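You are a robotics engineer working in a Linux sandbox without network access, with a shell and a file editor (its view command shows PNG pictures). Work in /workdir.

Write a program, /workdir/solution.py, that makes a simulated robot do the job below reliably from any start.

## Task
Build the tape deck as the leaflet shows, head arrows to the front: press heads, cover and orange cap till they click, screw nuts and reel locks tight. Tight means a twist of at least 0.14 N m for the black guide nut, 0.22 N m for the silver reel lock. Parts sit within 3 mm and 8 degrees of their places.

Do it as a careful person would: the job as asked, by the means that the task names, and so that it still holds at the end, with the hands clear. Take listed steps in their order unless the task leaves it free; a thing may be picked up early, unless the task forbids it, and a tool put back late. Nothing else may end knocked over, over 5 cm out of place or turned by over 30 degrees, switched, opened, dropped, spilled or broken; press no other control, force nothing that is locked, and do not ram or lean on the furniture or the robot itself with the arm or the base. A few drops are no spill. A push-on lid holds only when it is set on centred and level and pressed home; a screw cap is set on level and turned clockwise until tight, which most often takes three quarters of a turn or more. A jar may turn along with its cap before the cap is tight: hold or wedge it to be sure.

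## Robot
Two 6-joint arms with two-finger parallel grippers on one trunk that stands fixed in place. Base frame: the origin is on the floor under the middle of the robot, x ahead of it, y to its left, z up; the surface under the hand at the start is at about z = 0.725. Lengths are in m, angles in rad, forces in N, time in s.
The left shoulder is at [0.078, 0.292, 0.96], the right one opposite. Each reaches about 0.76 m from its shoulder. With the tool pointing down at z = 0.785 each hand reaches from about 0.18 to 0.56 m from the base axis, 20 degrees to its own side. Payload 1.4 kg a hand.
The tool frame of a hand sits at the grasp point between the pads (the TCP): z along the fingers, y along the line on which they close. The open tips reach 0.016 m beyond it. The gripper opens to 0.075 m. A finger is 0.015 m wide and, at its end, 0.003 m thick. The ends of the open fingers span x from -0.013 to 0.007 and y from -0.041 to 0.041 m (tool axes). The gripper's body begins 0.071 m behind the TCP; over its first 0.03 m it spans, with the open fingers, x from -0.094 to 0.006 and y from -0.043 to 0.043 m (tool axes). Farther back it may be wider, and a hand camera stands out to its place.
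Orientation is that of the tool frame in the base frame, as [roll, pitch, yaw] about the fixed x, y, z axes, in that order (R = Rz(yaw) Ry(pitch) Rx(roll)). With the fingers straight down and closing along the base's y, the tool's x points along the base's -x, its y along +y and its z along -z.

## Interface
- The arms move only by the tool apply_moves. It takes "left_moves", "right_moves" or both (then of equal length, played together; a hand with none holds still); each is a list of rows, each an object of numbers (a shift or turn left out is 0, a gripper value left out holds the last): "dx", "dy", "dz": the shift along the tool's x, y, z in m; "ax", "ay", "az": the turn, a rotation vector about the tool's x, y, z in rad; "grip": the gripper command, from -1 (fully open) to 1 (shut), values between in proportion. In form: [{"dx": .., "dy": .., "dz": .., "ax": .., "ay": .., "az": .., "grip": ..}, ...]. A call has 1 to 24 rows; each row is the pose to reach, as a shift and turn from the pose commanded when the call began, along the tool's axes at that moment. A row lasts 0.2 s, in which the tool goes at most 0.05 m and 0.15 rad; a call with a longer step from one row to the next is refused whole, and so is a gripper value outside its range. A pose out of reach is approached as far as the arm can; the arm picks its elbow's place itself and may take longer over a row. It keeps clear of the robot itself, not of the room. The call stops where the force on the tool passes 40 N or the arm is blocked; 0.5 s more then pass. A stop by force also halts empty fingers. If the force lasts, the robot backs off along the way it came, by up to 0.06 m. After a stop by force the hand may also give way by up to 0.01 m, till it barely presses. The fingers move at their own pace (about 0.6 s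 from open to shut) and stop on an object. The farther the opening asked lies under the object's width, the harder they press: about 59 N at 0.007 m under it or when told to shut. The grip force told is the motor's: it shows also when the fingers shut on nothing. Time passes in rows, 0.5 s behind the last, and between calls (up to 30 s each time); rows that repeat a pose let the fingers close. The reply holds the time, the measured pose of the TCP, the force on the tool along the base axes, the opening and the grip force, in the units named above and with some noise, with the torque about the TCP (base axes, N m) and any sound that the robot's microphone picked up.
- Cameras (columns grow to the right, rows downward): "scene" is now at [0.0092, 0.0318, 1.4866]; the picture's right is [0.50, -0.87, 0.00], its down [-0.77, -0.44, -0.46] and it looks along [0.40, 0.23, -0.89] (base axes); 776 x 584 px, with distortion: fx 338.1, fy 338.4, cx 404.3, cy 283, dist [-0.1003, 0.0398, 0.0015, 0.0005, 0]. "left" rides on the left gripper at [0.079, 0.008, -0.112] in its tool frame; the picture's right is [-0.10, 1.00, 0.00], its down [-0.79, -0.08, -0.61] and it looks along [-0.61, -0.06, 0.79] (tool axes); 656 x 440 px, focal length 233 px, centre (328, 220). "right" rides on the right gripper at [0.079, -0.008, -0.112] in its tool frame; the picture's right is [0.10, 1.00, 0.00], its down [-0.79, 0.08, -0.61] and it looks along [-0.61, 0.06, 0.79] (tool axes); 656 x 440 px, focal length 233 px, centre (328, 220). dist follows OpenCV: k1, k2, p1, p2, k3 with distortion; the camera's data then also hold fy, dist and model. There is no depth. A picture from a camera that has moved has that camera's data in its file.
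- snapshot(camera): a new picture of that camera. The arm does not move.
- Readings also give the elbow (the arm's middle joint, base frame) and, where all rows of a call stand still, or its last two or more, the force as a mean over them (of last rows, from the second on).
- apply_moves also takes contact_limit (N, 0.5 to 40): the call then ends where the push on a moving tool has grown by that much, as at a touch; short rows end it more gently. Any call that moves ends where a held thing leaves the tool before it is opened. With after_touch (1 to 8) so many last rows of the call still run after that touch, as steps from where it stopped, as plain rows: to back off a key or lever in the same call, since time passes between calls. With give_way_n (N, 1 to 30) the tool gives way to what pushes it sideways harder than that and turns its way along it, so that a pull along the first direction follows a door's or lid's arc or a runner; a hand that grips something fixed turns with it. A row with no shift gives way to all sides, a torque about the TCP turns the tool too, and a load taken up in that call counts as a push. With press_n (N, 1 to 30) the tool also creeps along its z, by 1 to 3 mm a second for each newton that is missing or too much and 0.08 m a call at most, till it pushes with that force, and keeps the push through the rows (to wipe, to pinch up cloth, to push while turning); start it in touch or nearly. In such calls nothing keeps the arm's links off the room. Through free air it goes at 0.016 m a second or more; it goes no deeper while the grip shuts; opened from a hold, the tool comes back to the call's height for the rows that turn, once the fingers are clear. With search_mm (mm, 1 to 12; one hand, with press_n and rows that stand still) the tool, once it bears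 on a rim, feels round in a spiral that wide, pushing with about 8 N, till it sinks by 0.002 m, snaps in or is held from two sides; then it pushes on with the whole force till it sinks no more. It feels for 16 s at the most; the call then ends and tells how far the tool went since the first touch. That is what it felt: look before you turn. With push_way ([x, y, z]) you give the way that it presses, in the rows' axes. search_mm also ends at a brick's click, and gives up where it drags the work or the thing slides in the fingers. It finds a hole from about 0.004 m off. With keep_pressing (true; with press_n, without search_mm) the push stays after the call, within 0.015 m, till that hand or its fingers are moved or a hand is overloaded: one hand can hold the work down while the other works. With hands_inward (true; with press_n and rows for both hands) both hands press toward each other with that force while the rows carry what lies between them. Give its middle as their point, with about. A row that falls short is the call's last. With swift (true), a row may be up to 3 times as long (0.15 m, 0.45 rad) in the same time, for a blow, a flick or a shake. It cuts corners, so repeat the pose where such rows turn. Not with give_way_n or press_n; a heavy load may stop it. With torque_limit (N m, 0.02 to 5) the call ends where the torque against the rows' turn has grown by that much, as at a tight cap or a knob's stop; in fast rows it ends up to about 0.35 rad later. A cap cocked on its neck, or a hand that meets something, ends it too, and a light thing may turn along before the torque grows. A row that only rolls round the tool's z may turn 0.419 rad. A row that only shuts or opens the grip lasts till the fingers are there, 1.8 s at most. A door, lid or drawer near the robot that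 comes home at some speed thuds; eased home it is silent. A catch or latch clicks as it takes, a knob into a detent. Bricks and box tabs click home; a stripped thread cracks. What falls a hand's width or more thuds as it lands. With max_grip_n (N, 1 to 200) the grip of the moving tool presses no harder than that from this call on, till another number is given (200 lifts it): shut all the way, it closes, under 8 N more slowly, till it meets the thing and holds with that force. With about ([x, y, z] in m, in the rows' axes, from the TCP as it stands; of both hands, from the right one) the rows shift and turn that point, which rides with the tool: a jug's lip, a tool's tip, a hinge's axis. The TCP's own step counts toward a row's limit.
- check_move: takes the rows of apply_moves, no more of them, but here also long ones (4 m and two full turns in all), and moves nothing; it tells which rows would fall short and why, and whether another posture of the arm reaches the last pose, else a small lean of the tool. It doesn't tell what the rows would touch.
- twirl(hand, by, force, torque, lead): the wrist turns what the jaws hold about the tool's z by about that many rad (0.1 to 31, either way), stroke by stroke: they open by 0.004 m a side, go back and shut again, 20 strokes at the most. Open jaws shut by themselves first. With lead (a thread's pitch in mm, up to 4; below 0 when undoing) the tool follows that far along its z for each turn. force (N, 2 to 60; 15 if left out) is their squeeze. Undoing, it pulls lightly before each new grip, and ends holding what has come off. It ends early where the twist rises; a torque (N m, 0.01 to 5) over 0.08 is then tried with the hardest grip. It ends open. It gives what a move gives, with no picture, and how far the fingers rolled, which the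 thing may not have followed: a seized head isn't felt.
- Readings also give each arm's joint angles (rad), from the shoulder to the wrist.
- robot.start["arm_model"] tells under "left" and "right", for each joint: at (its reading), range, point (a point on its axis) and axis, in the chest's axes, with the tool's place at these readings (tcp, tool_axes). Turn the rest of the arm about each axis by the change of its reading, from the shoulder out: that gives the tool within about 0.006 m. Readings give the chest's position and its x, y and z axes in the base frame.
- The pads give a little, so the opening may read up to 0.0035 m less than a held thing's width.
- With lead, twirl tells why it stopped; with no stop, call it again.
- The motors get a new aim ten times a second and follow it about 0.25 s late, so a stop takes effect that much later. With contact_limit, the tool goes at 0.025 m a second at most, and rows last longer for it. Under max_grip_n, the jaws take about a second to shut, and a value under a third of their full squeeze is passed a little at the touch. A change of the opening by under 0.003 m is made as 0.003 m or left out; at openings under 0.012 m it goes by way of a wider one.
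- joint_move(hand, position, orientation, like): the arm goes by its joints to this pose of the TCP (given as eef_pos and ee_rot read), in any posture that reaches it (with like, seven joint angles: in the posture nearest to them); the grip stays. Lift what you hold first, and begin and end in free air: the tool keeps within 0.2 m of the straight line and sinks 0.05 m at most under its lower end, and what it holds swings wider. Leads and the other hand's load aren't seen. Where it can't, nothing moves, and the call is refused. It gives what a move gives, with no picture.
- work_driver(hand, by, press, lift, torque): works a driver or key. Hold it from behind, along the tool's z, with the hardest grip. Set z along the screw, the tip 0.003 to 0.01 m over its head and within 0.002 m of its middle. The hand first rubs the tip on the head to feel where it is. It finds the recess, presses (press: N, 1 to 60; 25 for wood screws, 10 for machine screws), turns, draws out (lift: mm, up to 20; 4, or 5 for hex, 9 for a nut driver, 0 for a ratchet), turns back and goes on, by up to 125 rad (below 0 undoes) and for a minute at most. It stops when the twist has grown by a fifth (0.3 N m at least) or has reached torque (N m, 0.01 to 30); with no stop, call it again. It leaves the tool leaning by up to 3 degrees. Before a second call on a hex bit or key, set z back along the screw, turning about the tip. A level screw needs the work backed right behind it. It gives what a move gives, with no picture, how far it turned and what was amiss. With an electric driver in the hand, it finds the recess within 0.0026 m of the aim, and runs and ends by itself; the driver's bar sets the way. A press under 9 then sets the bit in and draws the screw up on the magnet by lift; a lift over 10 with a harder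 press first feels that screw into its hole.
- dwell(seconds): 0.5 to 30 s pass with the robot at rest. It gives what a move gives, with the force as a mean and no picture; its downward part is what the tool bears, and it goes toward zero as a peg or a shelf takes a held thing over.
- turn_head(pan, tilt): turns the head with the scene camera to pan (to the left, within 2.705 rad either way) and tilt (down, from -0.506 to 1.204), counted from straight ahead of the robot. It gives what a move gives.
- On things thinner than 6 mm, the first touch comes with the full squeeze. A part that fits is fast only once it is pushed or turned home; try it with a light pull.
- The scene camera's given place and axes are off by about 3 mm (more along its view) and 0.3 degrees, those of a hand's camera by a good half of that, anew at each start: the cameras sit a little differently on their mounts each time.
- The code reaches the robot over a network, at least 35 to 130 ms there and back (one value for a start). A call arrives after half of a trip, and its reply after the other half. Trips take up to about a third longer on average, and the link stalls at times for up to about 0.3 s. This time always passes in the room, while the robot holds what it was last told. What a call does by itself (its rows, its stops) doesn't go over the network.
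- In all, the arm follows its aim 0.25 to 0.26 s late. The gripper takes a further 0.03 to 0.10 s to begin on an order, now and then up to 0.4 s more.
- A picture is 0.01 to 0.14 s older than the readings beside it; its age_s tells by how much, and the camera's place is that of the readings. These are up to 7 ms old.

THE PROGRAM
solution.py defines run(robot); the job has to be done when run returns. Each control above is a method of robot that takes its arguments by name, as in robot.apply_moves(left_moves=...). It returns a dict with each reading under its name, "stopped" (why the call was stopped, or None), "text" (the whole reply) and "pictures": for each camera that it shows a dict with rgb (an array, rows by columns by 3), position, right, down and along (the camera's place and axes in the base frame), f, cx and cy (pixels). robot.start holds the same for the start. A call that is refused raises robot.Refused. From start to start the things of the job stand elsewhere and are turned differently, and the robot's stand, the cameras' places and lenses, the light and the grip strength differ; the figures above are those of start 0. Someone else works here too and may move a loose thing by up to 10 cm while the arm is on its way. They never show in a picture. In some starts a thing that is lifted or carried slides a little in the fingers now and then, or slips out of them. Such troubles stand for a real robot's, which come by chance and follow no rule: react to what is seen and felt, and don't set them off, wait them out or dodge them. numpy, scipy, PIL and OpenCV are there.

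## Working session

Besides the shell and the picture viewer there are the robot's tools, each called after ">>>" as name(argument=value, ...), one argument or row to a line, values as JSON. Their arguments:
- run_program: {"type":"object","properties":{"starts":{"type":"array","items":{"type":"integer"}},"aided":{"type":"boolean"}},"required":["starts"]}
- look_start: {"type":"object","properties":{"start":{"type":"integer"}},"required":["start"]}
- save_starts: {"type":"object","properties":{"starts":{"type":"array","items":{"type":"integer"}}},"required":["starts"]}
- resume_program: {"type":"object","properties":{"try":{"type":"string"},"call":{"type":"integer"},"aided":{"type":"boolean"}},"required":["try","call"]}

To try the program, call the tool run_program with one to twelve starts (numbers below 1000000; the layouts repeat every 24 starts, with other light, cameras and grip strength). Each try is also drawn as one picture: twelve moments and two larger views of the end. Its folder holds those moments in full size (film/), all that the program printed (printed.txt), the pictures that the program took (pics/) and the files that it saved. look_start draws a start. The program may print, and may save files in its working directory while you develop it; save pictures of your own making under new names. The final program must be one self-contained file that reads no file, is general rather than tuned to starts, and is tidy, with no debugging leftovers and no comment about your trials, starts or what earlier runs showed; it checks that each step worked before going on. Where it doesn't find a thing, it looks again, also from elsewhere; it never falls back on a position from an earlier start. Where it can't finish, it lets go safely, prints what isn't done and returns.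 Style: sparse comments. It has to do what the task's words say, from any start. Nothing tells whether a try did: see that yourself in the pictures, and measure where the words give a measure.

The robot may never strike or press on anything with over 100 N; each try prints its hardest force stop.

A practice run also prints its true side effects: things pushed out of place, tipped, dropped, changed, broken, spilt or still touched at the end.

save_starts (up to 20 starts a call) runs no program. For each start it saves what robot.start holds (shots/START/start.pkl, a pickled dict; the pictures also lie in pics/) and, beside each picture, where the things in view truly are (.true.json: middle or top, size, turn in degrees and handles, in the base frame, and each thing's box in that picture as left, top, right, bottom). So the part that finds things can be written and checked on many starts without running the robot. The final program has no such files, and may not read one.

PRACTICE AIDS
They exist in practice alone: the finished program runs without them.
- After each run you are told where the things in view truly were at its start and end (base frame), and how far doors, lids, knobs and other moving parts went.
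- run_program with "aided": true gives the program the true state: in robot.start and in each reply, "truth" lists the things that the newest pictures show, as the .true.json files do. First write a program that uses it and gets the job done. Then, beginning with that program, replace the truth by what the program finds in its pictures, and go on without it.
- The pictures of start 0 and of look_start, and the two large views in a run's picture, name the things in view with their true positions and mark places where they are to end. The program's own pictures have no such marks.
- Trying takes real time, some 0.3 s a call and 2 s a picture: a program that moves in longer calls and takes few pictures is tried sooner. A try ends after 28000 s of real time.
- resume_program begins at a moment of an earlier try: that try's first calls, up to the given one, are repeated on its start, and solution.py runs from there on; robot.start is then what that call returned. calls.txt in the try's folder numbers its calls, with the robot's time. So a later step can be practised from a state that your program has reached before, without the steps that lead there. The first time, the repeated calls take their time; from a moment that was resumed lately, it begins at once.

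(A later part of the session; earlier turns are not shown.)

View /workdir/v/a.png

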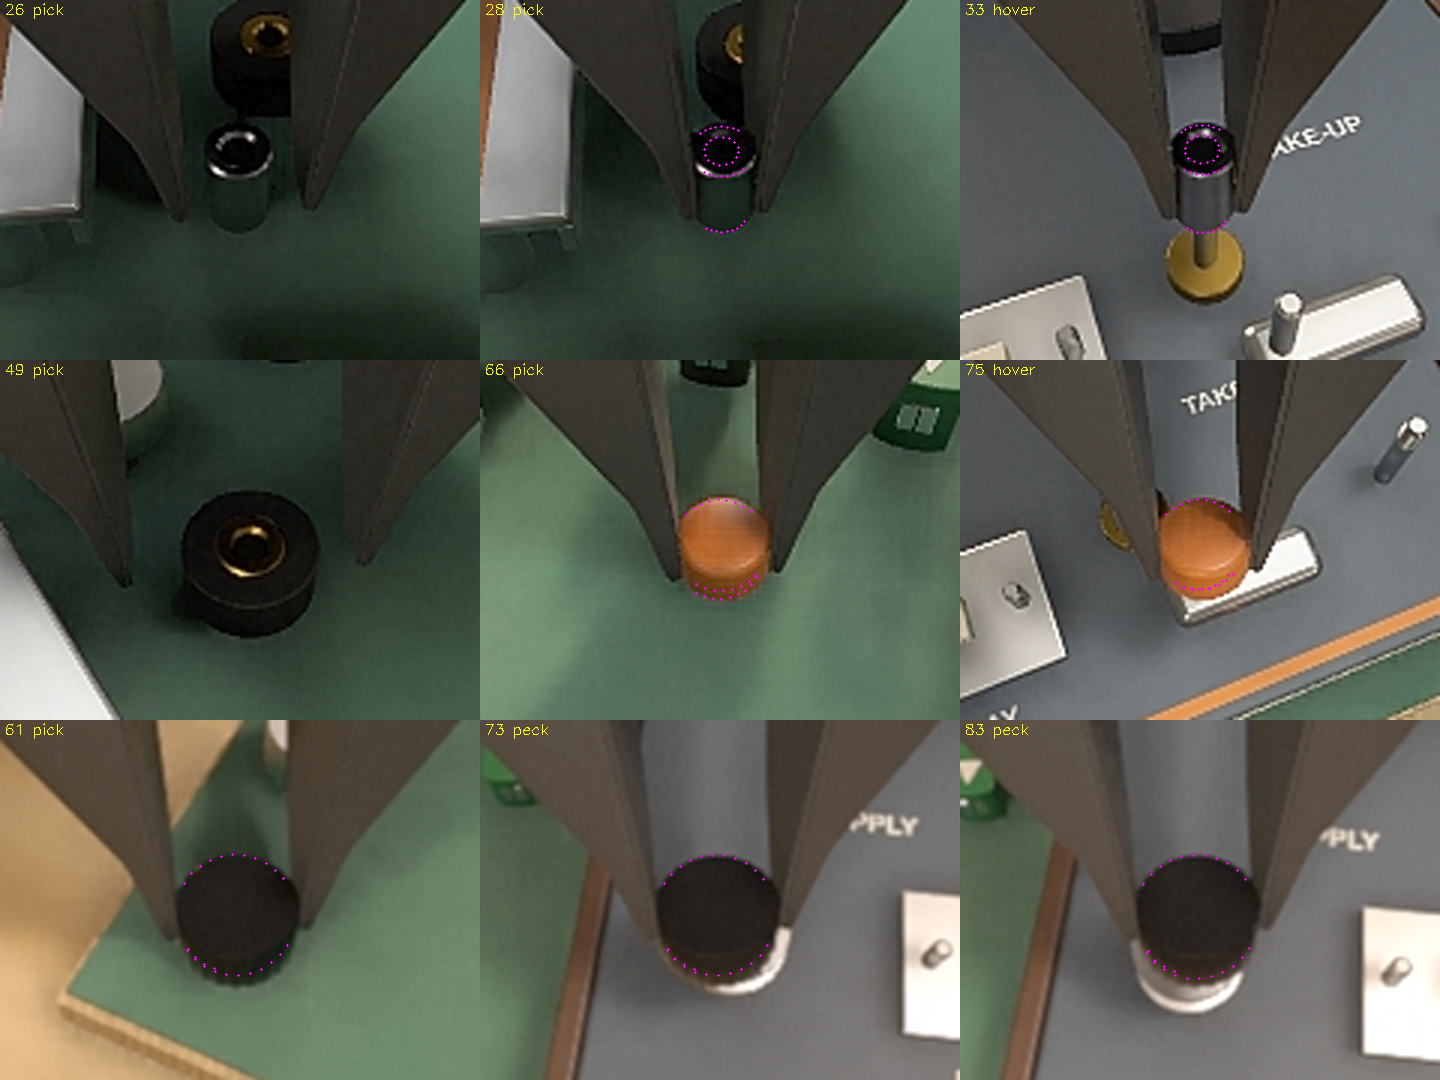

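```bash
cd /workdir && ls -la . src dev && cat build.sh && cat src/10_base.py src/20_models.py
```

```text
.:
total 360
drwxr-xr-x  9 agent agent   4096 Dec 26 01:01 .
drwxr-xr-x 22 root  root    4096 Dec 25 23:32 ..
-rwxr-xr-x  1 agent agent    228 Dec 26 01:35 build.sh
-rw-r--r--  1 agent agent 104608 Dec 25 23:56 cal.pkl
-rw-r--r--  1 agent agent    999 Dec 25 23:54 calib_data.py
-rw-r--r--  1 agent agent  72087 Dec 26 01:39 core.py
drwxr-xr-x  2 agent agent   4096 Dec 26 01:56 dev
-rw-r--r--  1 agent agent   8576 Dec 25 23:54 dm.py
-rw-r--r--  1 agent agent    655 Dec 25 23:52 dm2.py
-rw-r--r--  1 agent agent    602 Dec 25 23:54 dm3.py
-rw-r--r--  1 agent agent    439 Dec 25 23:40 geo.py
-rw-r--r--  1 agent agent   1971 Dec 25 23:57 kfit.py
-rw-r--r--  1 agent agent   2297 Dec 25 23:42 kin.py
-rw-r--r--  1 agent agent    618 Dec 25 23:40 mont.py
-rw-r--r--  1 agent agent   2015 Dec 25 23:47 ortho.py
drwxr-xr-x  2 agent agent   4096 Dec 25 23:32 pics
drwxr-xr-x 26 agent agent   4096 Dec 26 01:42 runs
-rw-r--r--  1 agent agent   5133 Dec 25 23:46 sfm.py
drwxr-xr-x 26 agent agent   4096 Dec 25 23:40 shots
-rw-r--r--  1 agent agent  81244 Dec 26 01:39 solution.py
drwxr-xr-x  2 agent agent   4096 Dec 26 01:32 src
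drwxr-xr-x  3 agent agent   4096 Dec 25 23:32 start0
-rw-r--r--  1 agent agent    903 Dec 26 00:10 t1.py
-rw-r--r--  1 agent agent    560 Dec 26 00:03 t2.py
-rw-r--r--  1 agent agent    706 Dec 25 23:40 tab.py
drwxr-xr-x  2 agent agent   4096 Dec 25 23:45 v

dev:
total 76
drwxr-xr-x 2 agent agent  4096 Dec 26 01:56 .
drwxr-xr-x 9 agent agent  4096 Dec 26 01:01 ..
-rw-r--r-- 1 agent agent  1152 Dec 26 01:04 crops.py
-rw-r--r-- 1 agent agent  1073 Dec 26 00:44 dyn.py
-rw-r--r-- 1 agent agent  1132 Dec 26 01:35 e3.py
-rw-r--r-- 1 agent agent  9471 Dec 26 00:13 exp1.py
-rw-r--r-- 1 agent agent 12244 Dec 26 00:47 exp2.py
-rw-r--r-- 1 agent agent  2255 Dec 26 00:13 fake.py
-rw-r--r-- 1 agent agent  1012 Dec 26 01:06 lg.py
-rw-r--r-- 1 agent agent   645 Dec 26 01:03 old.py
-rw-r--r-- 1 agent agent  2568 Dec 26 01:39 plans.py
-rw-r--r-- 1 agent agent  2885 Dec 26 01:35 rec.py
-rw-r--r-- 1 agent agent  1253 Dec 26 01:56 show.py
-rw-r--r-- 1 agent agent  5140 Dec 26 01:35 trace.py

src:
total 88
drwxr-xr-x 2 agent agent  4096 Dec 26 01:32 .
drwxr-xr-x 9 agent agent  4096 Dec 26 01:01 ..
-rw-r--r-- 1 agent agent  4036 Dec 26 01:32 10_base.py
-rw-r--r-- 1 agent agent 12950 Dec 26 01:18 20_models.py
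-rw-r--r-- 1 agent agent  9442 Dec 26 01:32 30_vision.py
-rw-r--r-- 1 agent agent  5976 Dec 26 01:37 35_search.py
-rw-r--r-- 1 agent agent 11284 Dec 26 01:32 40_arm.py
-rw-r--r-- 1 agent agent  7980 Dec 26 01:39 45_plan.py
-rw-r--r-- 1 agent agent 20419 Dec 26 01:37 50_job.py
#!/bin/bash
cd /workdir; cat src/[0-9]*.py > core.py
if [ -n "$1" ]; then cat core.py dev/rec.py dev/trace.py dev/$1.py > solution.py; else cp core.py solution.py; fi
python -c "import ast;ast.parse(open('solution.py').read())"
"""Builds the tape deck. Lengths are in mm, angles in rad, poses are 4x4 matrices in the base frame."""
import copy
from functools import cached_property

import cv2
import numpy as np
from scipy.ndimage import gaussian_filter1d
from scipy.spatial import ConvexHull
from scipy.spatial.transform import Rotation

DEG = np.pi / 180
UP = np.array([0., 0., 1.])
TABLE_Z, BOARD_Z, DECK_Z = 725., 737., 787.


class Setback(Exception):
    """Something went wrong that another attempt may get past."""


# ---------------------------------------------------------------- geometry

def frame(at=(0, 0, 0), turn=(0, 0, 0)):
    T = np.eye(4)
    T[:3, :3] = cv2.Rodrigues(np.array(turn, float))[0]
    T[:3, 3] = at
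    return T


def spin(angle, at=(0, 0, 0)):
    return frame(at, (0, 0, angle))


def inv(T):
    return np.linalg.inv(T)


def put(T, points):
    return np.asarray(points, float) @ T[:3, :3].T + T[:3, 3]


def twist(A, B):
    """Shift and turn from pose A to pose B, in the axes they are given in."""
    return np.r_[B[:3, 3] - A[:3, 3], Rotation.from_matrix(B[:3, :3] @ A[:3, :3].T).as_rotvec()]


def nudge(T, step):
    moved = frame(T[:3, 3] + step[:3], step[3:])
    moved[:3, :3] = moved[:3, :3] @ T[:3, :3]
    return moved


def lift(T, height):
    return frame((0, 0, height)) @ T


def swing(T, centre, turn):
    return frame(centre, turn) @ frame(-np.asarray(centre)) @ T


def norm(v):
    return np.linalg.norm(v, axis=-1)


def wrap(angle):
    return (angle + np.pi) % (2 * np.pi) - np.pi


def yaw_of(T):
    return np.arctan2(T[1, 0], T[0, 0])


def tilt_of(T):
    return np.arccos(np.clip(T[2, 2], -1, 1))


def circle(n):
    a = (np.arange(n) + .5) * 2 * np.pi / n
    return np.c_[np.cos(a), np.sin(a), np.zeros(n)]


def corners(xs, ys, zs):
    return np.array([(x, y, z) for x in xs for y in ys for z in zs], float)


class Solids:
    """Convex pieces, as bounding planes and as points on their edges."""
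    FACES = 20

    def __init__(self, planes=None, points=None):
        self.planes = np.zeros((0, self.FACES, 4)) if planes is None else planes
        self.points = np.zeros((0, 3)) if points is None else points

    @classmethod
    def hull(cls, points):
        points = np.asarray(points, float)
        planes = np.unique(ConvexHull(points).equations.round(4), axis=0)
        on = np.abs(points @ planes[:, :3].T + planes[:, 3]) < .05
        outline = [points]
        for i, j in zip(*np.nonzero(np.triu(on.astype(int) @ on.T >= 2, 1))):
            outline.append(np.linspace(points[i], points[j], int(norm(points[i] - points[j]) / 14) + 2)[1:-1])
        return cls(np.resize(planes, (1, cls.FACES, 4)), np.vstack(outline))

    def __add__(self, other):
        return Solids(np.concatenate([self.planes, other.planes]), np.vstack([self.points, other.points]))

    def at(self, T):
        return Solids(self.planes @ inv(T), put(T, self.points))

    def distance(self, points):
        if not len(self.planes) or not len(points):
            return np.inf
        return (self.planes[..., :3] @ points.T + self.planes[..., 3:]).max(1).min()

    def clearance(self, other):
        return min(self.distance(other.points), other.distance(self.points))

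    def top(self, points):
        """The height of the highest piece over or under each point."""
        heights = np.zeros(len(points))
        for planes in self.planes:
            rise = planes[:, 2] + 1e-9
            cut = -(points[:, :2] @ planes[:, :2].T + planes[:, 3]) / rise
            high, low = cut[:, rise > 0].min(1), cut[:, rise < 0].max(1)
            heights = np.where(high > low, np.maximum(heights, high), heights)
        return heights

    def hides(self, eye, points, margin):
        start = (self.planes[..., :3] @ eye + self.planes[..., 3] - margin)[..., None]
        slope = self.planes[..., :3] @ (points - eye).T + 1e-9
        cut = -start / slope
        enter = np.where(slope < 0, cut, 0).max(1)
        return (enter < np.minimum(np.where(slope > 0, cut, 1).min(1), 1)).any(0)



# ---------------------------------------------------------------- shapes

# How the colour changes across an edge, from its outer to its inner side.
ANY = np.zeros(3)
BRIGHT = np.array([.3, .5, .2])
DARK = -BRIGHT
WARM = np.array([1., 0., -1.])
RED = np.array([1., -1., 0.])

# Hues as log(red / green) and log(green / blue), in light under which the deck's top has the colour SLATE.
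HUES = {"grey": (.05, .06), "slate": (-.04, -.03), "board": (-.28, .22), "wood": (.19, .35), "green": (-.6, .52),
        "red": (1.05, .14), "brass": (.25, .68), "orange": (.6, .62), "brown": (.4, .3), "pink": (.55, .1),
        "teal": (-.7, -.05)}
METALS = ("grey", "steel", "brass")  # they mirror the ground unless they face up
SLATE = np.array([87., 91., 94.])


class Shape:
    """Solids, with the edges (point, tangent, outward, tint, spread) and painted faces that a camera finds."""

    def __init__(self):
        self.solids = Solids()
        self.edges = np.zeros((0, 13))
        self.faces = {}
        self.drums = []
        self.words = []

    @staticmethod
    def rows(points, tangent, out, tint, spread):
        n = len(points)
        return np.column_stack([points] + [np.broadcast_to(v, (n, 3)) for v in (tangent, out, tint)]
                               + [np.full(n, spread)])

    @classmethod
    def stretch(cls, a, b, out, tint, spread, n):
        a, b = np.array(a, float), np.array(b, float)
        return cls.rows(a + (np.arange(n)[:, None] + .5) / n * (b - a), (b - a) / norm(b - a), out, tint, spread)

    def line(self, a, b, out, tint, n, spread=1.):
        self.edges = np.vstack([self.edges, self.stretch(a, b, out, tint, spread, n)])

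    def outline(self, points, z, tint, step, spread=1.):
        """A closed polygon, counter-clockwise."""
        points = np.c_[points, np.full(len(points), z)]
        for a, b in zip(points, np.roll(points, -1, 0)):
            along = (b - a) / norm(b - a)
            self.line(a + along, b - along, np.cross(along, UP), tint, max(1, round(norm(b - a) / step)), spread)

    def ring(self, r, z, tint, at=(0, 0), n=32, spread=1.):
        out = circle(n)
        self.edges = np.vstack([self.edges, self.rows(r * out + (*at, z), np.cross(UP, out), out, tint, spread)])

    def face(self, paint, points, normal=UP):
        rows = np.c_[points, np.broadcast_to(normal, np.shape(points))]
        self.faces[paint] = np.vstack([self.faces.get(paint, np.zeros((0, 6))), rows])

    def drum(self, r, low, high, sides=None, at=(0, 0)):
        self.solids += Solids.hull(np.vstack([r * circle(16) + (*at, z) for z in (low, high)]))
        if sides is not None:
            self.drums.append((np.array([*at, 0.]), r, low, high, sides))

    def block(self, xs, ys, zs):
        self.solids += Solids.hull(corners(xs, ys, zs))

    def seen_from(self, eye):
        edges = [self.edges]
        for centre, r, low, high, tint in self.drums:
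            d = (eye - centre)[:2]
            if norm(d) > max(1.2 * r, .25 * abs(eye[2] - high)):
                for side in (1, -1):
                    a = np.arctan2(d[1], d[0]) + side * np.arccos(r / norm(d))
                    out = np.array([np.cos(a), np.sin(a), 0])
                    foot = centre + r * out
                    edges.append(self.stretch(foot + (low + 1.5) * UP, foot + (high - 1.5) * UP, out, tint, 1.3,
                                              max(2, round((high - low) / 3.5))))
        return np.vstack(edges)


def rectangle(x0, x1, y0, y1):
    return [(x0, y0), (x1, y0), (x1, y1), (x0, y1)]


# Places on the deck: x to the right and y to the back as seen from its front, z up from its top.
PEGS = [(-60, -70), (-30, -70), (0, -70)]
COVER_PINS = [(-79, -70), (19, -70)]
CAPSTAN, PINCH_PIN = (56, -58), (64, -86)
POSTS = [(-130, -72), (130, -72)]
SPINDLES = [(-83, 45), (83, 45)]
PAINT = .7


def deck_shape():
    s = Shape()
    s.block((-173, 173), (-124, 118.4), (BOARD_Z - DECK_Z, PAINT))
    s.face("slate", np.vstack([corners(range(-156, 157, 12), (0, 111), [PAINT]),
                               corners((-158, 158), range(-104, 112, 12), [PAINT])]))
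    s.face("orange", corners(range(-160, 161, 10), [-113], [PAINT]))
    s.line((-160, -115.2, PAINT), (160, -115.2, PAINT), (0, -1, 0), WARM, 40)
    s.line((-160, -111, PAINT), (160, -111, PAINT), (0, 1, 0), WARM, 40)
    s.line((-160, 118.4, PAINT), (160, 118.4, PAINT), (0, 1, 0), ANY, 30, 1.5)
    for side in (1, -1):
        s.line((165 * side, -107, PAINT), (165 * side, 113, PAINT), (-side, 0, 0), WARM, 30, 1.5)
    for at in SPINDLES:
        s.drum(29.8, 0, 11.7, at=at)
        s.face("black", 24 * circle(12) + (*at, 11.7))
        s.ring(29.8, PAINT, DARK, at, 36)
        s.ring(29.8, 11.7, DARK, at, 36)
        s.drum(3.8, 12, 44, ANY, at)
    for at in POSTS:
        s.drum(2.9, 0, 35, ANY, at)
    s.block((-85.6, 25.8), (-88.8, -51.2), (0, 6))
    s.outline(rectangle(-85.6, 25.8, -88.8, -51.2), 6, BRIGHT, 5, 1.5)
    for x, y in PEGS:
        s.block((x - 4.9, x + 4.9), (y - 5.9, y + 5.9), (6, 12.2))
        s.outline(rectangle(x - 4.9, x + 4.9, y - 5.9, y + 5.9), 12.2, ANY, 3.5)
    for at in COVER_PINS:
        s.drum(2.45, 6, 15, ANY, at)
    s.drum(9.7, 0, 6, at=CAPSTAN)
    s.ring(9.7, 5.9, WARM, CAPSTAN, 20)
    s.drum(2.9, 6, 30, ANY, CAPSTAN)
    s.block((57, 102), (-92, -78), (0, 7))
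    s.drum(2.9, 7, 32, ANY, PINCH_PIN)
    # lettering: its centre of brightness and half size
    s.words = [(-96.25, -28.7, 18, 7), (99.6, -28.9, 21, 7), (-60, -97.9, 15, 6.5), (-30.75, -97.8, 11, 6.5),
               (-.7, -97.8, 13, 6.5), (1.4, 103.8, 21, 9)]
    return s


def board_shape():
    s = Shape()
    s.block((-150, 150), (-350, 350), (-40, 0))
    s.outline(rectangle(-148.5, 148.5, -348.5, 348.5), 0, -RED, 8)
    return s


DECK, BOARD = deck_shape(), board_shape()
TABLE = Solids.hull(corners((100, 1200), (-1200, 1200), (TABLE_Z - 100, TABLE_Z)))
STAND = Solids.hull([(x + 172 + z / 5, y, z) for x in (0, 100) for y in (-260, 260) for z in (-12, 300)])

FINGER = [(-7.5, 0, 16), (7, 0, 16), (-7.5, 3, 16), (7, 3, 16), (7, 0, -57), (7, 20, -57), (7, 20, -48),
          (-55, 0, -32), (-78, 0, -45), (-78, 0, -57), (-78, 20, -57), (-78, 20, -48)]
FINGERS = [Solids.hull(np.array(FINGER) * (1, side, 1)) for side in (1, -1)]
PALM = (Solids.hull(corners((-94, 6), (-46, 46), (-100, -57)))
        + Solids.hull(corners((-74, -14), (-30, 30), (-240, -100))))
CAMERA_BOX = Solids.hull(corners((0, 98), (-22, 22), (-135, -105)))


def gripper(opening):
    return FINGERS[0].at(frame((0, opening / 2, 0))) + FINGERS[1].at(frame((0, -opening / 2, 0))) + PALM


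def head_shape(paint):
    s = Shape()
    plan = [(8.9, 10.7), (-8.9, 10.7), (-8.9, -8), (-5, -10.1), (0, -10.7), (5, -10.1), (8.9, -8)]
    s.solids += Solids.hull([(x, y, z) for x, y in plan for z in (0, 20.8)])
    for z, way in ((0, -1), (20.8, 1)):
        s.outline(plan, z, ANY, 3, 1.5)
        s.face(paint, np.vstack([corners((-7, 7), (-6, 0, 5), [z]), corners((-6, 0, 6), [8.5], [z])]), way * UP)
        s.face(paint, corners([8.9 * way], (-5, 1, 8), (3, 10, 18)), (way, 0, 0))
        s.face(paint, corners((-6, 6), [10.3 * way], (3, 10, 18)), (0, way, 0))
    for x, y in plan[:3] + plan[-1:]:
        s.line((x, y, 2), (x, y, 19), (np.sign(x), np.sign(y), 0), ANY, 5, 1.5)
    s.outline([(4.3, 2.7), (-4.3, 2.7), (0, -7.3)], 21, BRIGHT, 1.6, .7)
    s.face("steel", [(-1.3, .7, 21), (1.3, .7, 21), (0, -.5, 21), (0, -2.5, 21)])
    s.outline(rectangle(-5.5, 5.5, -6.5, 6.5), 0, DARK, 2.5)
    return s


def cover_shape():
    s = Shape()
    s.block((-56, 56), (-19, 19), (20, 28))
    s.outline(rectangle(-56, 56, -19, 19), 28, ANY, 5, 1.8)
    s.outline(rectangle(-50, 50, -3, 3), 28, WARM, 4)
    s.face("grey", corners(range(-52, 53, 13), (-14, 14), [28]))
    s.face("orange", corners(range(-48, 49, 8), [0], [28]))
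    for x in (-1, 1):
        s.line((50 * x, -2, 28), (50 * x, 2, 28), (x, 0, 0), WARM, 4)
        s.drum(5, 0, 20, ANY, (49 * x, 0))
    return s


def round_shape(r, height, paint, tint=ANY, bore=None):
    s = Shape()
    s.drum(r, 0, height, tint)
    s.face(paint, np.vstack([r * circle(12) + (0, 0, z * height) for z in (.25, .75)]), np.vstack([circle(12)] * 2))
    for z, way in ((0, -1), (height, 1)):
        s.ring(r, z, tint, spread=1 if z else 1.5)
        s.face(paint, (r * .75 if bore is None else max(r * .75, (r + bore) / 2)) * circle(12) + (0, 0, z), way * UP)
        if bore:
            s.ring(bore, z, DARK, n=16, spread=1.3)
    if not bore:
        s.face("plain", 3.8 * circle(8) + (0, 0, height))
        s.ring(3.5, 0, ANY, n=16)
    return s


def pinch_shape():
    s = round_shape(14, 14, "black", bore=3.4)
    for z, way in ((0, -1), (14, 1)):
        s.ring(7, z, WARM, n=24)
        s.face("brass", 5.3 * circle(8) + (0, 0, z), way * UP)
    return s


def roller_shape():
    s = Shape()
    s.drum(10, 2, 14, ANY)
    s.face("steel", np.vstack([10 * circle(12) + (0, 0, z) for z in (5, 11)]), np.vstack([circle(12)] * 2))
    for inner, outer, way in ((2, 0, -1), (14, 16, 1)):
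        s.drum(13, *sorted((inner, outer)))
        s.ring(13, outer, ANY)
        s.ring(13, inner, ANY, spread=1.8)
        s.ring(3.7, outer, DARK, n=16, spread=.8)
        s.face("steel", 9.5 * circle(12) + (0, 0, outer), way * UP)
    return s


def reel_shape(paint):
    s = Shape()
    s.drum(63.5, 0, 10)
    s.ring(63.5, 10, ANY, n=80, spread=1.5)
    s.face(paint, 58.5 * circle(24) + (0, 0, 10))
    s.drum(18, 10, 22, DARK)
    s.face("black", 13 * circle(12) + (0, 0, 22))
    s.ring(18, 10, DARK)
    s.ring(18, 22, DARK)
    s.ring(4.3, 22, DARK, n=16)
    return s


class Kind:
    """A sort of part. Its frame lies in the middle of its foot, with the deck's axes once it is in place."""

    def __init__(self, name, shape, size, tips, turns=None, reversible=False, topples=True):
        self.name, self.shape, self.size = name, shape, np.array(size, float)
        self.middle = self.size[2] / 2 * UP
        self.tips = tips  # how far above the foot the fingertips stay
        self.turns = turns  # the turns about its axis that leave it the same; all if None
        self.reversible = reversible
        self.radius = norm(shape.solids.points[:, :2]).max()
        yaws = np.arange(0, 360, 15) * DEG
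        self.standing = [np.eye(4)] if turns is None else [spin(yaw) for yaw in yaws[:24 // len(turns)]]
        if not topples:
            tips = []
        elif turns is None:
            tips = [(0, 90, 0), (0, 45, 0)]
        else:
            tips = [(0, 90, 0), (0, -90, 0), (90, 0, 0), (-90, 0, 0), (0, 180, 0)]
        self.fallen = [spin(yaw) @ frame(turn=np.array(tip) * DEG) for tip in tips for yaw in yaws]
        if topples and turns is None and not reversible:
            self.fallen.append(frame(turn=(0, np.pi, 0)))


ERASE, RECORD, PLAYBACK = (Kind(f"{paint} {name} head", head_shape(paint), (18, 21.5, 21), 9, [0])
                           for paint, name in (("black", "erase"), ("red", "record"), ("green", "playback")))
COVER = Kind("head cover", cover_shape(), (112, 38, 28), 16, [0, np.pi], topples=False)
SLEEVE = Kind("capstan sleeve", round_shape(6.1, 22, "grey", bore=3.4), (12, 12, 22), 8, reversible=True)
PINCH = Kind("rubber pinch roller", pinch_shape(), (28, 28, 14), 3, reversible=True)
CAP = Kind("orange roller cap", round_shape(10, 12, "orange", RED), (20, 20, 12), 3)
SPACER = Kind("brass spacer", round_shape(7, 10, "brass", bore=3.4), (14, 14, 10), 2, reversible=True)
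ROLLER = Kind("guide roller", roller_shape(), (26, 26, 16), 1, reversible=True)
NUT = Kind("black guide nut", round_shape(12.4, 13, "black", DARK), (25, 25, 13), 4)
SILVER_REEL = Kind("full silver reel", reel_shape("steel"), (36, 36, 22), 11.5, topples=False)
GOLD_REEL = Kind("empty gold reel", reel_shape("brass"), (36, 36, 22), 11.5, topples=False)
LOCK = Kind("silver reel lock", round_shape(15.4, 14, "steel"), (31, 31, 14), 4)


class Step:
    """A part's place on the deck, the length of the pin that stands above it, and how the part is fixed."""

    def __init__(self, kind, at, seat, pin, fixing=None, torque=0):
        self.kind, self.seat, self.pin, self.fixing, self.torque = kind, frame((*at, seat)), pin, fixing, torque


LEAFLET = ([Step(kind, at, 6, 6, "click") for kind, at in zip((ERASE, RECORD, PLAYBACK), PEGS)]
           + [Step(COVER, np.mean(COVER_PINS, 0), 6, 9, "click"),
              Step(SLEEVE, CAPSTAN, 6, 24), Step(PINCH, PINCH_PIN, 8, 24), Step(CAP, PINCH_PIN, 23, 9, "click")]
           + [Step(SPACER, at, 0, 35) for at in POSTS] + [Step(ROLLER, at, 10, 25) for at in POSTS]
           + [Step(NUT, at, 26, 9, "screw", .14) for at in POSTS]
           + [Step(kind, at, 12, 32) for kind, at in zip((SILVER_REEL, GOLD_REEL), SPINDLES)]
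           + [Step(LOCK, at, 34, 10, "screw", .22) for at in SPINDLES])
KINDS = sorted({step.kind for step in LEAFLET}, key=lambda kind: (-kind.radius, kind.name))
```

```bash
cd /workdir && cat src/30_vision.py src/35_search.py
```

```text
# ---------------------------------------------------------------- vision

def lens_pose(picture):
    axes = np.column_stack([picture[k] for k in ("right", "down", "along")])
    return frame(np.array(picture["position"]) * 1e3, Rotation.from_matrix(axes).as_rotvec())


class View:
    """A picture without distortion, and the camera's pose."""

    def __init__(self, picture, pose=None, gain=1.):
        self.f = picture["f"]
        self.centre = np.array([picture["cx"], picture["cy"]]) - .5
        self.rgb = np.float32(picture["rgb"])
        if np.any(picture.get("dist", 0)):
            lens = np.array([[self.f, 0, self.centre[0]], [0, self.f, self.centre[1]], [0, 0, 1]])
            real = lens.copy()
            real[1, 1] = picture.get("fy", self.f)
            self.rgb = cv2.undistort(self.rgb, real, np.array(picture["dist"]), None, lens)
        self.pose = lens_pose(picture) if pose is None else pose
        self.gain = gain

    def moved(self, pose):
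        view = copy.copy(self)
        view.pose = pose
        return view

    @cached_property
    def light(self):
        return np.log(cv2.GaussianBlur(np.float32(self.rgb * self.gain), (0, 0), .6) + 12)

    @cached_property
    def paints(self):
        """For each paint, how well each pixel agrees with it."""
        u, v = -np.diff(self.light, axis=2).transpose(2, 0, 1)
        odds = np.array([-((u - a) ** 2 + (v - b) ** 2) / (2 * .06 ** 2) for a, b in HUES.values()])
        odds = np.exp(odds - odds.max(0))
        paints = dict(zip(HUES, odds / odds.sum(0)))
        level = self.light.mean(2)
        glare = np.clip((self.rgb[..., 1] - 225) / 15, 0, 1)
        neutral = paints["grey"] + paints["slate"]
        steel = np.maximum(paints["grey"] + np.clip(level - 4.4, .3, 1) * paints["slate"], glare)
        paints.update(black=neutral * np.clip((5.05 - level) / .65, 0, 1), grey=steel * (1 - .3 * glare), red=paints["red"] + paints["pink"],
                      steel=steel * np.clip((level - 3.6) / .9, 0, 1), brass=np.maximum(paints["brass"], .7 * glare),
                      slate=paints["slate"] + .3 * paints["grey"],
                      plain=np.exp(-(self.slopes ** 2).sum((2, 3)) / .07 ** 2))
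        return paints

    @cached_property
    def slopes(self):
        light = cv2.GaussianBlur(self.light, (0, 0), .9)
        return np.stack(np.gradient(light, axis=(1, 0)), 2)

    def project(self, T, points):
        """Pixels and camera coordinates of points given in the frame T."""
        A = inv(self.pose) @ T
        local = np.asarray(points, float) @ A[..., :3, :3].swapaxes(-1, -2) + (A[:, None, :3, 3] if A.ndim > 2 else A[:3, 3])
        return local[..., :2] / np.maximum(local[..., 2:], 5) * self.f + self.centre, local

    def sample(self, pixels, image=None, how=cv2.INTER_CUBIC):
        pixels = np.float32(pixels)
        return cv2.remap(self.rgb if image is None else image, pixels[..., 0], pixels[..., 1], how,
                         borderMode=cv2.BORDER_REPLICATE)

    def shows(self, T, points, blockers):
        pixels, local = self.project(T, points)
        inside = (local[:, 2] > 20) & (pixels > 4).all(1) & (pixels < np.array(self.rgb.shape[1::-1]) - 5).all(1)
        inside[inside] = ~blockers.hides(self.pose[:3, 3], put(T, points[inside]), 1.5)
        return inside

    def visible_edges(self, shape, T, blockers):
        eye = put(inv(T), self.pose[:3, 3])
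        edges = shape.seen_from(eye)
        edges = edges[self.shows(T, edges[:, :3], blockers)]
        return edges[~shape.solids.hides(eye, edges[:, :3], -.35)]

    def pick(self, image, poses, points):
        column, row = np.rint(self.project(poses, points)[0]).astype(int).T
        return image[row.T.clip(0, image.shape[0] - 1), column.T.clip(0, image.shape[1] - 1)]

    def normals(self, edges, T):
        at, along, out = (self.project(T, edges[:, :3] + .1 * way)[0] for way in (0, edges[:, 3:6], edges[:, 6:9]))
        along = (along - at) / (norm(along - at)[:, None] + 1e-12)
        normal = along[:, ::-1] * (1, -1)
        return at, along, normal * np.sign(((out - at) * normal).sum(1))[:, None]

    def rate(self, shape, poses, blockers):
        """How well the paints, and how well the edges, of the shape show at each of some nearby poses."""
        T = poses[len(poses) // 2]
        eye = put(inv(T), self.pose[:3, 3])
        paint, count = np.ones(len(poses)), 0
        for name, face in shape.faces.items():
            way = T[2, :3] if name in METALS else eye / norm(eye)
            face = face[face[:, 3:] @ way > .45, :3]
            if len(face):
                face = face[self.shows(T, face, blockers)]
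                count += 1
                paint *= self.pick(self.paints[name], poses, face).mean(1) + .02 if len(face) > 2 else .1
        edges = self.visible_edges(shape, T, blockers)
        if len(edges) < 12:
            return paint * 0, paint * 0
        _, along, normal = self.normals(edges, T)
        slopes = self.pick(self.slopes, poses, edges[:, :3])
        across, stray = (np.einsum("pnic,ni->pnc", slopes, way) for way in (normal, along))
        tint = edges[:, 9:12]
        response = np.where(tint.any(1), -(across * tint).sum(2), norm(across) / 1.7) - norm(stray) / 1.7
        weight = edges[:, 12] ** -2
        return paint ** (1 / max(count, 1)), np.tanh(np.maximum(response, 0) / .045) @ weight / weight.sum()

    def score(self, shape, poses, blockers):
        paint, edges = self.rate(shape, poses, blockers)
        return paint ** .7 * edges ** 1.3

    def match_edges(self, edges, T, reach):
        """For each edge point: the pixel where the picture has that edge, its normal, and a weight."""
        at, along, normal = self.normals(edges, T)
        steps = np.arange(-reach - 2, reach + 2.1, .5)
        across = at[:, None] + steps[:, None] * normal[:, None]
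        profile = sum(self.sample(across + k * along[:, None]) for k in (-.8, 0, .8)) / 3
        slope = 2 * gaussian_filter1d(profile, 1.4, axis=1, order=1)
        tint = edges[:, None, 9:12]
        response = np.where(tint.any(2), -(slope * tint).sum(2), norm(slope) / 1.7)
        best = (response * np.exp(-.5 * (steps / reach) ** 2))[:, 3:-3].argmax(1) + 3
        before, peak, after = (response[np.arange(len(best)), best + k] for k in (-1, 0, 1))
        fine = np.clip(.5 * (before - after) / np.minimum(before - 2 * peak + after, -1e-6), -1, 1)
        found = (peak > 1.5) & (np.abs(steps[best]) < reach)
        spread = edges[:, 12] * np.hypot(1, 6 / np.maximum(peak, 1))
        return edges[:, :3], at + normal * (steps[best] + fine / 2)[:, None], normal, found / spread ** 2

    def match_words(self, words, T):
        matches = []
        for x, y, a, b in words:
            patch = np.stack(np.meshgrid(np.arange(x - a, x + a + .1, .5), np.arange(y - b, y + b + .1, .5), PAINT), -1)
            patch = patch[:, :, 0]
            light = self.sample(self.project(T, patch)[0]) @ BRIGHT
            ink = np.maximum(light - 1.15 * np.percentile(light, 30, axis=0).mean(), 0)
            if ink.max() > 15:
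                pixel = self.project(T, (patch * ink[..., None]).sum((0, 1)) / ink.sum())[0]
                matches.append(([(x, y, PAINT)] * 2, [pixel] * 2, np.eye(2), [6., 6.]))
        return matches

    def fit(self, shape, prior, doubt, blockers, reaches=(6, 4, 3, 2), start=None):
        """Pulls the shape's pose onto the picture's edges; doubt is the prior pose's covariance."""
        T = prior if start is None else start
        firmness = np.linalg.inv(doubt)
        for k, reach in enumerate(reaches):
            if k % 2 == 0:
                edges = self.visible_edges(shape, T, blockers)
                words = [(x, y, a, b) for x, y, a, b in shape.words if self.shows(
                    T, corners((x - a, x, x + a), (y - b, y + b), [PAINT]), blockers + shape.solids.at(lift(T, -3))).all()]
            if len(edges) < 8:
                return Fit(prior, doubt, 0, 0)
            matches = [self.match_edges(edges, T, reach)] + self.match_words(words, T)
            points, pixels, normals, trust = (np.concatenate(column) for column in zip(*matches))
            for _ in range(3):
                at, local = self.project(T, points)
                depth = np.maximum(local[:, 2], 5)
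                pull = np.c_[normals, -(normals * local[:, :2]).sum(1) / depth] * (self.f / depth)[:, None]
                pull = pull @ self.pose[:3, :3].T
                jacobian = np.c_[pull, np.cross(points @ T[:3, :3].T, pull)]
                miss = ((at - pixels) * normals).sum(1)
                weighted = jacobian.T * (trust / (1 + (4 * miss / reach) ** 2))
                information = weighted @ jacobian + firmness
                T = nudge(T, -np.linalg.solve(information, weighted @ miss + firmness @ twist(prior, T)))
        hits = int(((trust > 0) & (np.abs(miss) < .8)).sum())
        return Fit(T, np.linalg.inv(information), hits, hits / len(miss))


class Fit:
    def __init__(self, pose, doubt, hits, share):
        self.pose, self.doubt, self.hits, self.share = pose, doubt, hits, share


def spread(shift, turn, heading=0.):
    """Covariance of a pose, from its deviations (mm and degrees) along the heading, across it and upwards."""
    axes = np.kron(np.eye(2), spin(heading)[:3, :3])
    return axes @ np.diag(np.r_[np.broadcast_to(shift, 3), np.broadcast_to(turn, 3) * DEG] ** 2) @ axes.T



# ---------------------------------------------------------------- finding things

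class Part:
    def __init__(self, kind, pose, score=1.):
        self.kind, self.pose, self.score = kind, pose, score
        if kind.reversible and tilt_of(pose) > np.pi / 2:
            self.pose = pose @ frame(2 * kind.middle, (np.pi, 0, 0))

    @property
    def centre(self):
        return put(self.pose, self.kind.middle)

    @cached_property
    def solids(self):
        return self.kind.shape.solids.at(self.pose)

    @property
    def upright(self):
        return tilt_of(self.pose) < 10 * DEG

    @property
    def merit(self):
        """A large part outranks the small one that a detail of it resembles."""
        return self.score + .02 * min(self.kind.radius, 20)

    def width(self, tool):
        """What it measures between the fingers."""
        share, size = np.abs(tool[:3, 1] @ self.pose[:3, :3]), self.kind.size
        return share @ size if self.kind.turns else norm(share[:2]) * size[0] + share[2] * size[2]

    def overlaps(self, other):
        return (norm(self.centre - other.centre) < self.kind.radius + other.kind.radius
                and min(self.solids.distance(other.centre[None]) - other.kind.size.min() / 3,
                        other.solids.distance(self.centre[None]) - self.kind.size.min() / 3) < 0)


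def resting(kind, turn, at):
    """The pose in which the part, turned like this, rests with its middle over a point of the ground."""
    T = turn @ frame(-kind.middle)
    return frame(at - put(T, kind.shape.solids.points)[:, 2].min() * UP) @ T


def shifted(T, shifts):
    poses = np.tile(T, (len(shifts), 1, 1))
    poses[:, :3, 3] += shifts
    return poses


def square(reach, step):
    offsets = np.arange(-(reach // step), reach // step + 1) * step
    return corners(offsets, offsets, [0])


def recognise(view, kind, at, reach, blockers, turns):
    """The best match for a part that rests near this point in one of these ways."""
    shifts = square(reach, max(1.4, reach / 8, 1.4 * norm(at - view.pose[:3, 3]) / view.f))
    guesses = []
    for turn in turns:
        poses = shifted(resting(kind, turn, at), shifts)
        scores = view.score(kind.shape, poses, blockers)
        guesses.append(Part(kind, poses[scores.argmax()], scores.max()))
    guesses.sort(key=lambda part: -part.score)
    parts = [refine(view, part, blockers) for part in guesses[:4] if part.score > max(.12, .6 * guesses[0].score)]
    return max(parts, key=lambda part: part.score, default=Part(kind, frame(at), 0))


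def refine(view, part, blockers):
    leaning = 15 * DEG < tilt_of(part.pose) % (np.pi / 2) < 75 * DEG
    turn = (12, 12, 12) if leaning else (.4, .4, .01 if part.kind.turns is None and part.upright else 12)
    doubt = spread((5, 5, 4 if leaning else 2), turn)
    reaches = (7, 5, 3, 2) if part.kind.radius > 30 else (4, 3, 2, 2)
    pose = view.fit(part.kind.shape, part.pose, doubt, blockers, reaches).pose
    return Part(part.kind, pose, view.score(part.kind.shape, pose[None], blockers)[0])


def likely_spots(view, kind, floor, blockers):
    """The points of a grid (3 mm apart) over which the paints of the part's top stand out, best first."""
    paints = [paint for paint, face in kind.shape.faces.items() if paint != "plain" and face[:, 2].max() > kind.size[2] - 1]
    chance = view.pick(sum(view.paints[paint] for paint in paints), np.eye(4), floor + 1.7 * kind.middle)
    size = min(kind.size[0] / 2, 30) / 3
    chance = cv2.GaussianBlur(chance, (0, 0), .6 * size) - cv2.GaussianBlur(chance, (0, 0), 1.6 * size)
    peaks = (chance == cv2.dilate(chance, np.ones((int(size) * 2 + 1,) * 2))) & (chance > .08)
    spots = floor[peaks][np.argsort(-chance[peaks])]
    near = norm(spots - view.pose[:3, 3]) < 380 + 2 * kind.radius
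    return spots[near & view.shows(np.eye(4), spots + 2 * kind.middle, blockers)]


def plan_view(height, step):
    return np.stack(np.meshgrid(np.arange(190, 800, step), np.arange(-800, 800, step), height), -1)[:, :, 0].astype(float)


def find_deck(view):
    """The deck in the scene camera's picture."""
    grid = plan_view(DECK_Z, 5)
    slate = view.pick(view.paints["slate"] + view.paints["grey"], np.eye(4), grid)
    near_board = cv2.blur(view.pick(view.paints["board"], np.eye(4), grid), (40, 120))
    chance = cv2.blur(slate.clip(0, 1), (46, 46)) * np.sqrt(near_board.clip(0))
    centre, guesses = grid.reshape(-1, 3)[chance.argmax()], []
    for yaw in np.arange(0, 360, 5) * DEG:
        poses = shifted(spin(yaw, centre), square(90, 7.5))
        paint, edges = view.rate(DECK, poses, Solids())
        guesses.append(((paint * (edges + .3)).max(), poses[(paint * (edges + .3)).argmax()]))
    fits = [view.fit(DECK, T, spread((15, 15, 2), (.4, .4, 5)), Solids(), (6, 4, 3, 2, 2, 2))
            for _, T in sorted(guesses, key=lambda guess: -guess[0])[:10]]
    best = max(fits, key=lambda fit: fit.hits)
    if best.share < .45:
        raise Setback("the deck is not to be seen")
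    return best.pose


def lock_on(view, deck, doubt, blockers):
    """The deck in the picture of a camera that may look some degrees aside from where it is thought to."""
    angles = np.arange(-8, 8.1, 1) * DEG
    poses = np.array([swing(deck, view.pose[:3, 3], turn) for turn in corners(angles, angles, angles)])
    paint, edges = view.rate(DECK, poses, blockers)
    fits = [view.fit(DECK, deck, doubt, blockers, (10, 6, 4, 3, 2, 2), poses[k])
            for k in np.argsort(-paint * (edges + .3))[:12:2]]
    return max(fits, key=lambda fit: fit.hits)


def find_board(view, deck):
    grid = plan_view(BOARD_Z, 4)
    green = cv2.blur(view.pick(view.paints["board"] - view.paints["wood"] / 2, np.eye(4), grid), (75, 175))
    if green.max() < .1:
        raise Setback("the board is not to be seen")
    centre = grid.reshape(-1, 3)[green.argmax()]
    return view.fit(BOARD, frame(centre), spread((15, 15, 1), (.2, .2, 3)), DECK.solids.at(deck), (8, 5, 3, 2)).pose
```

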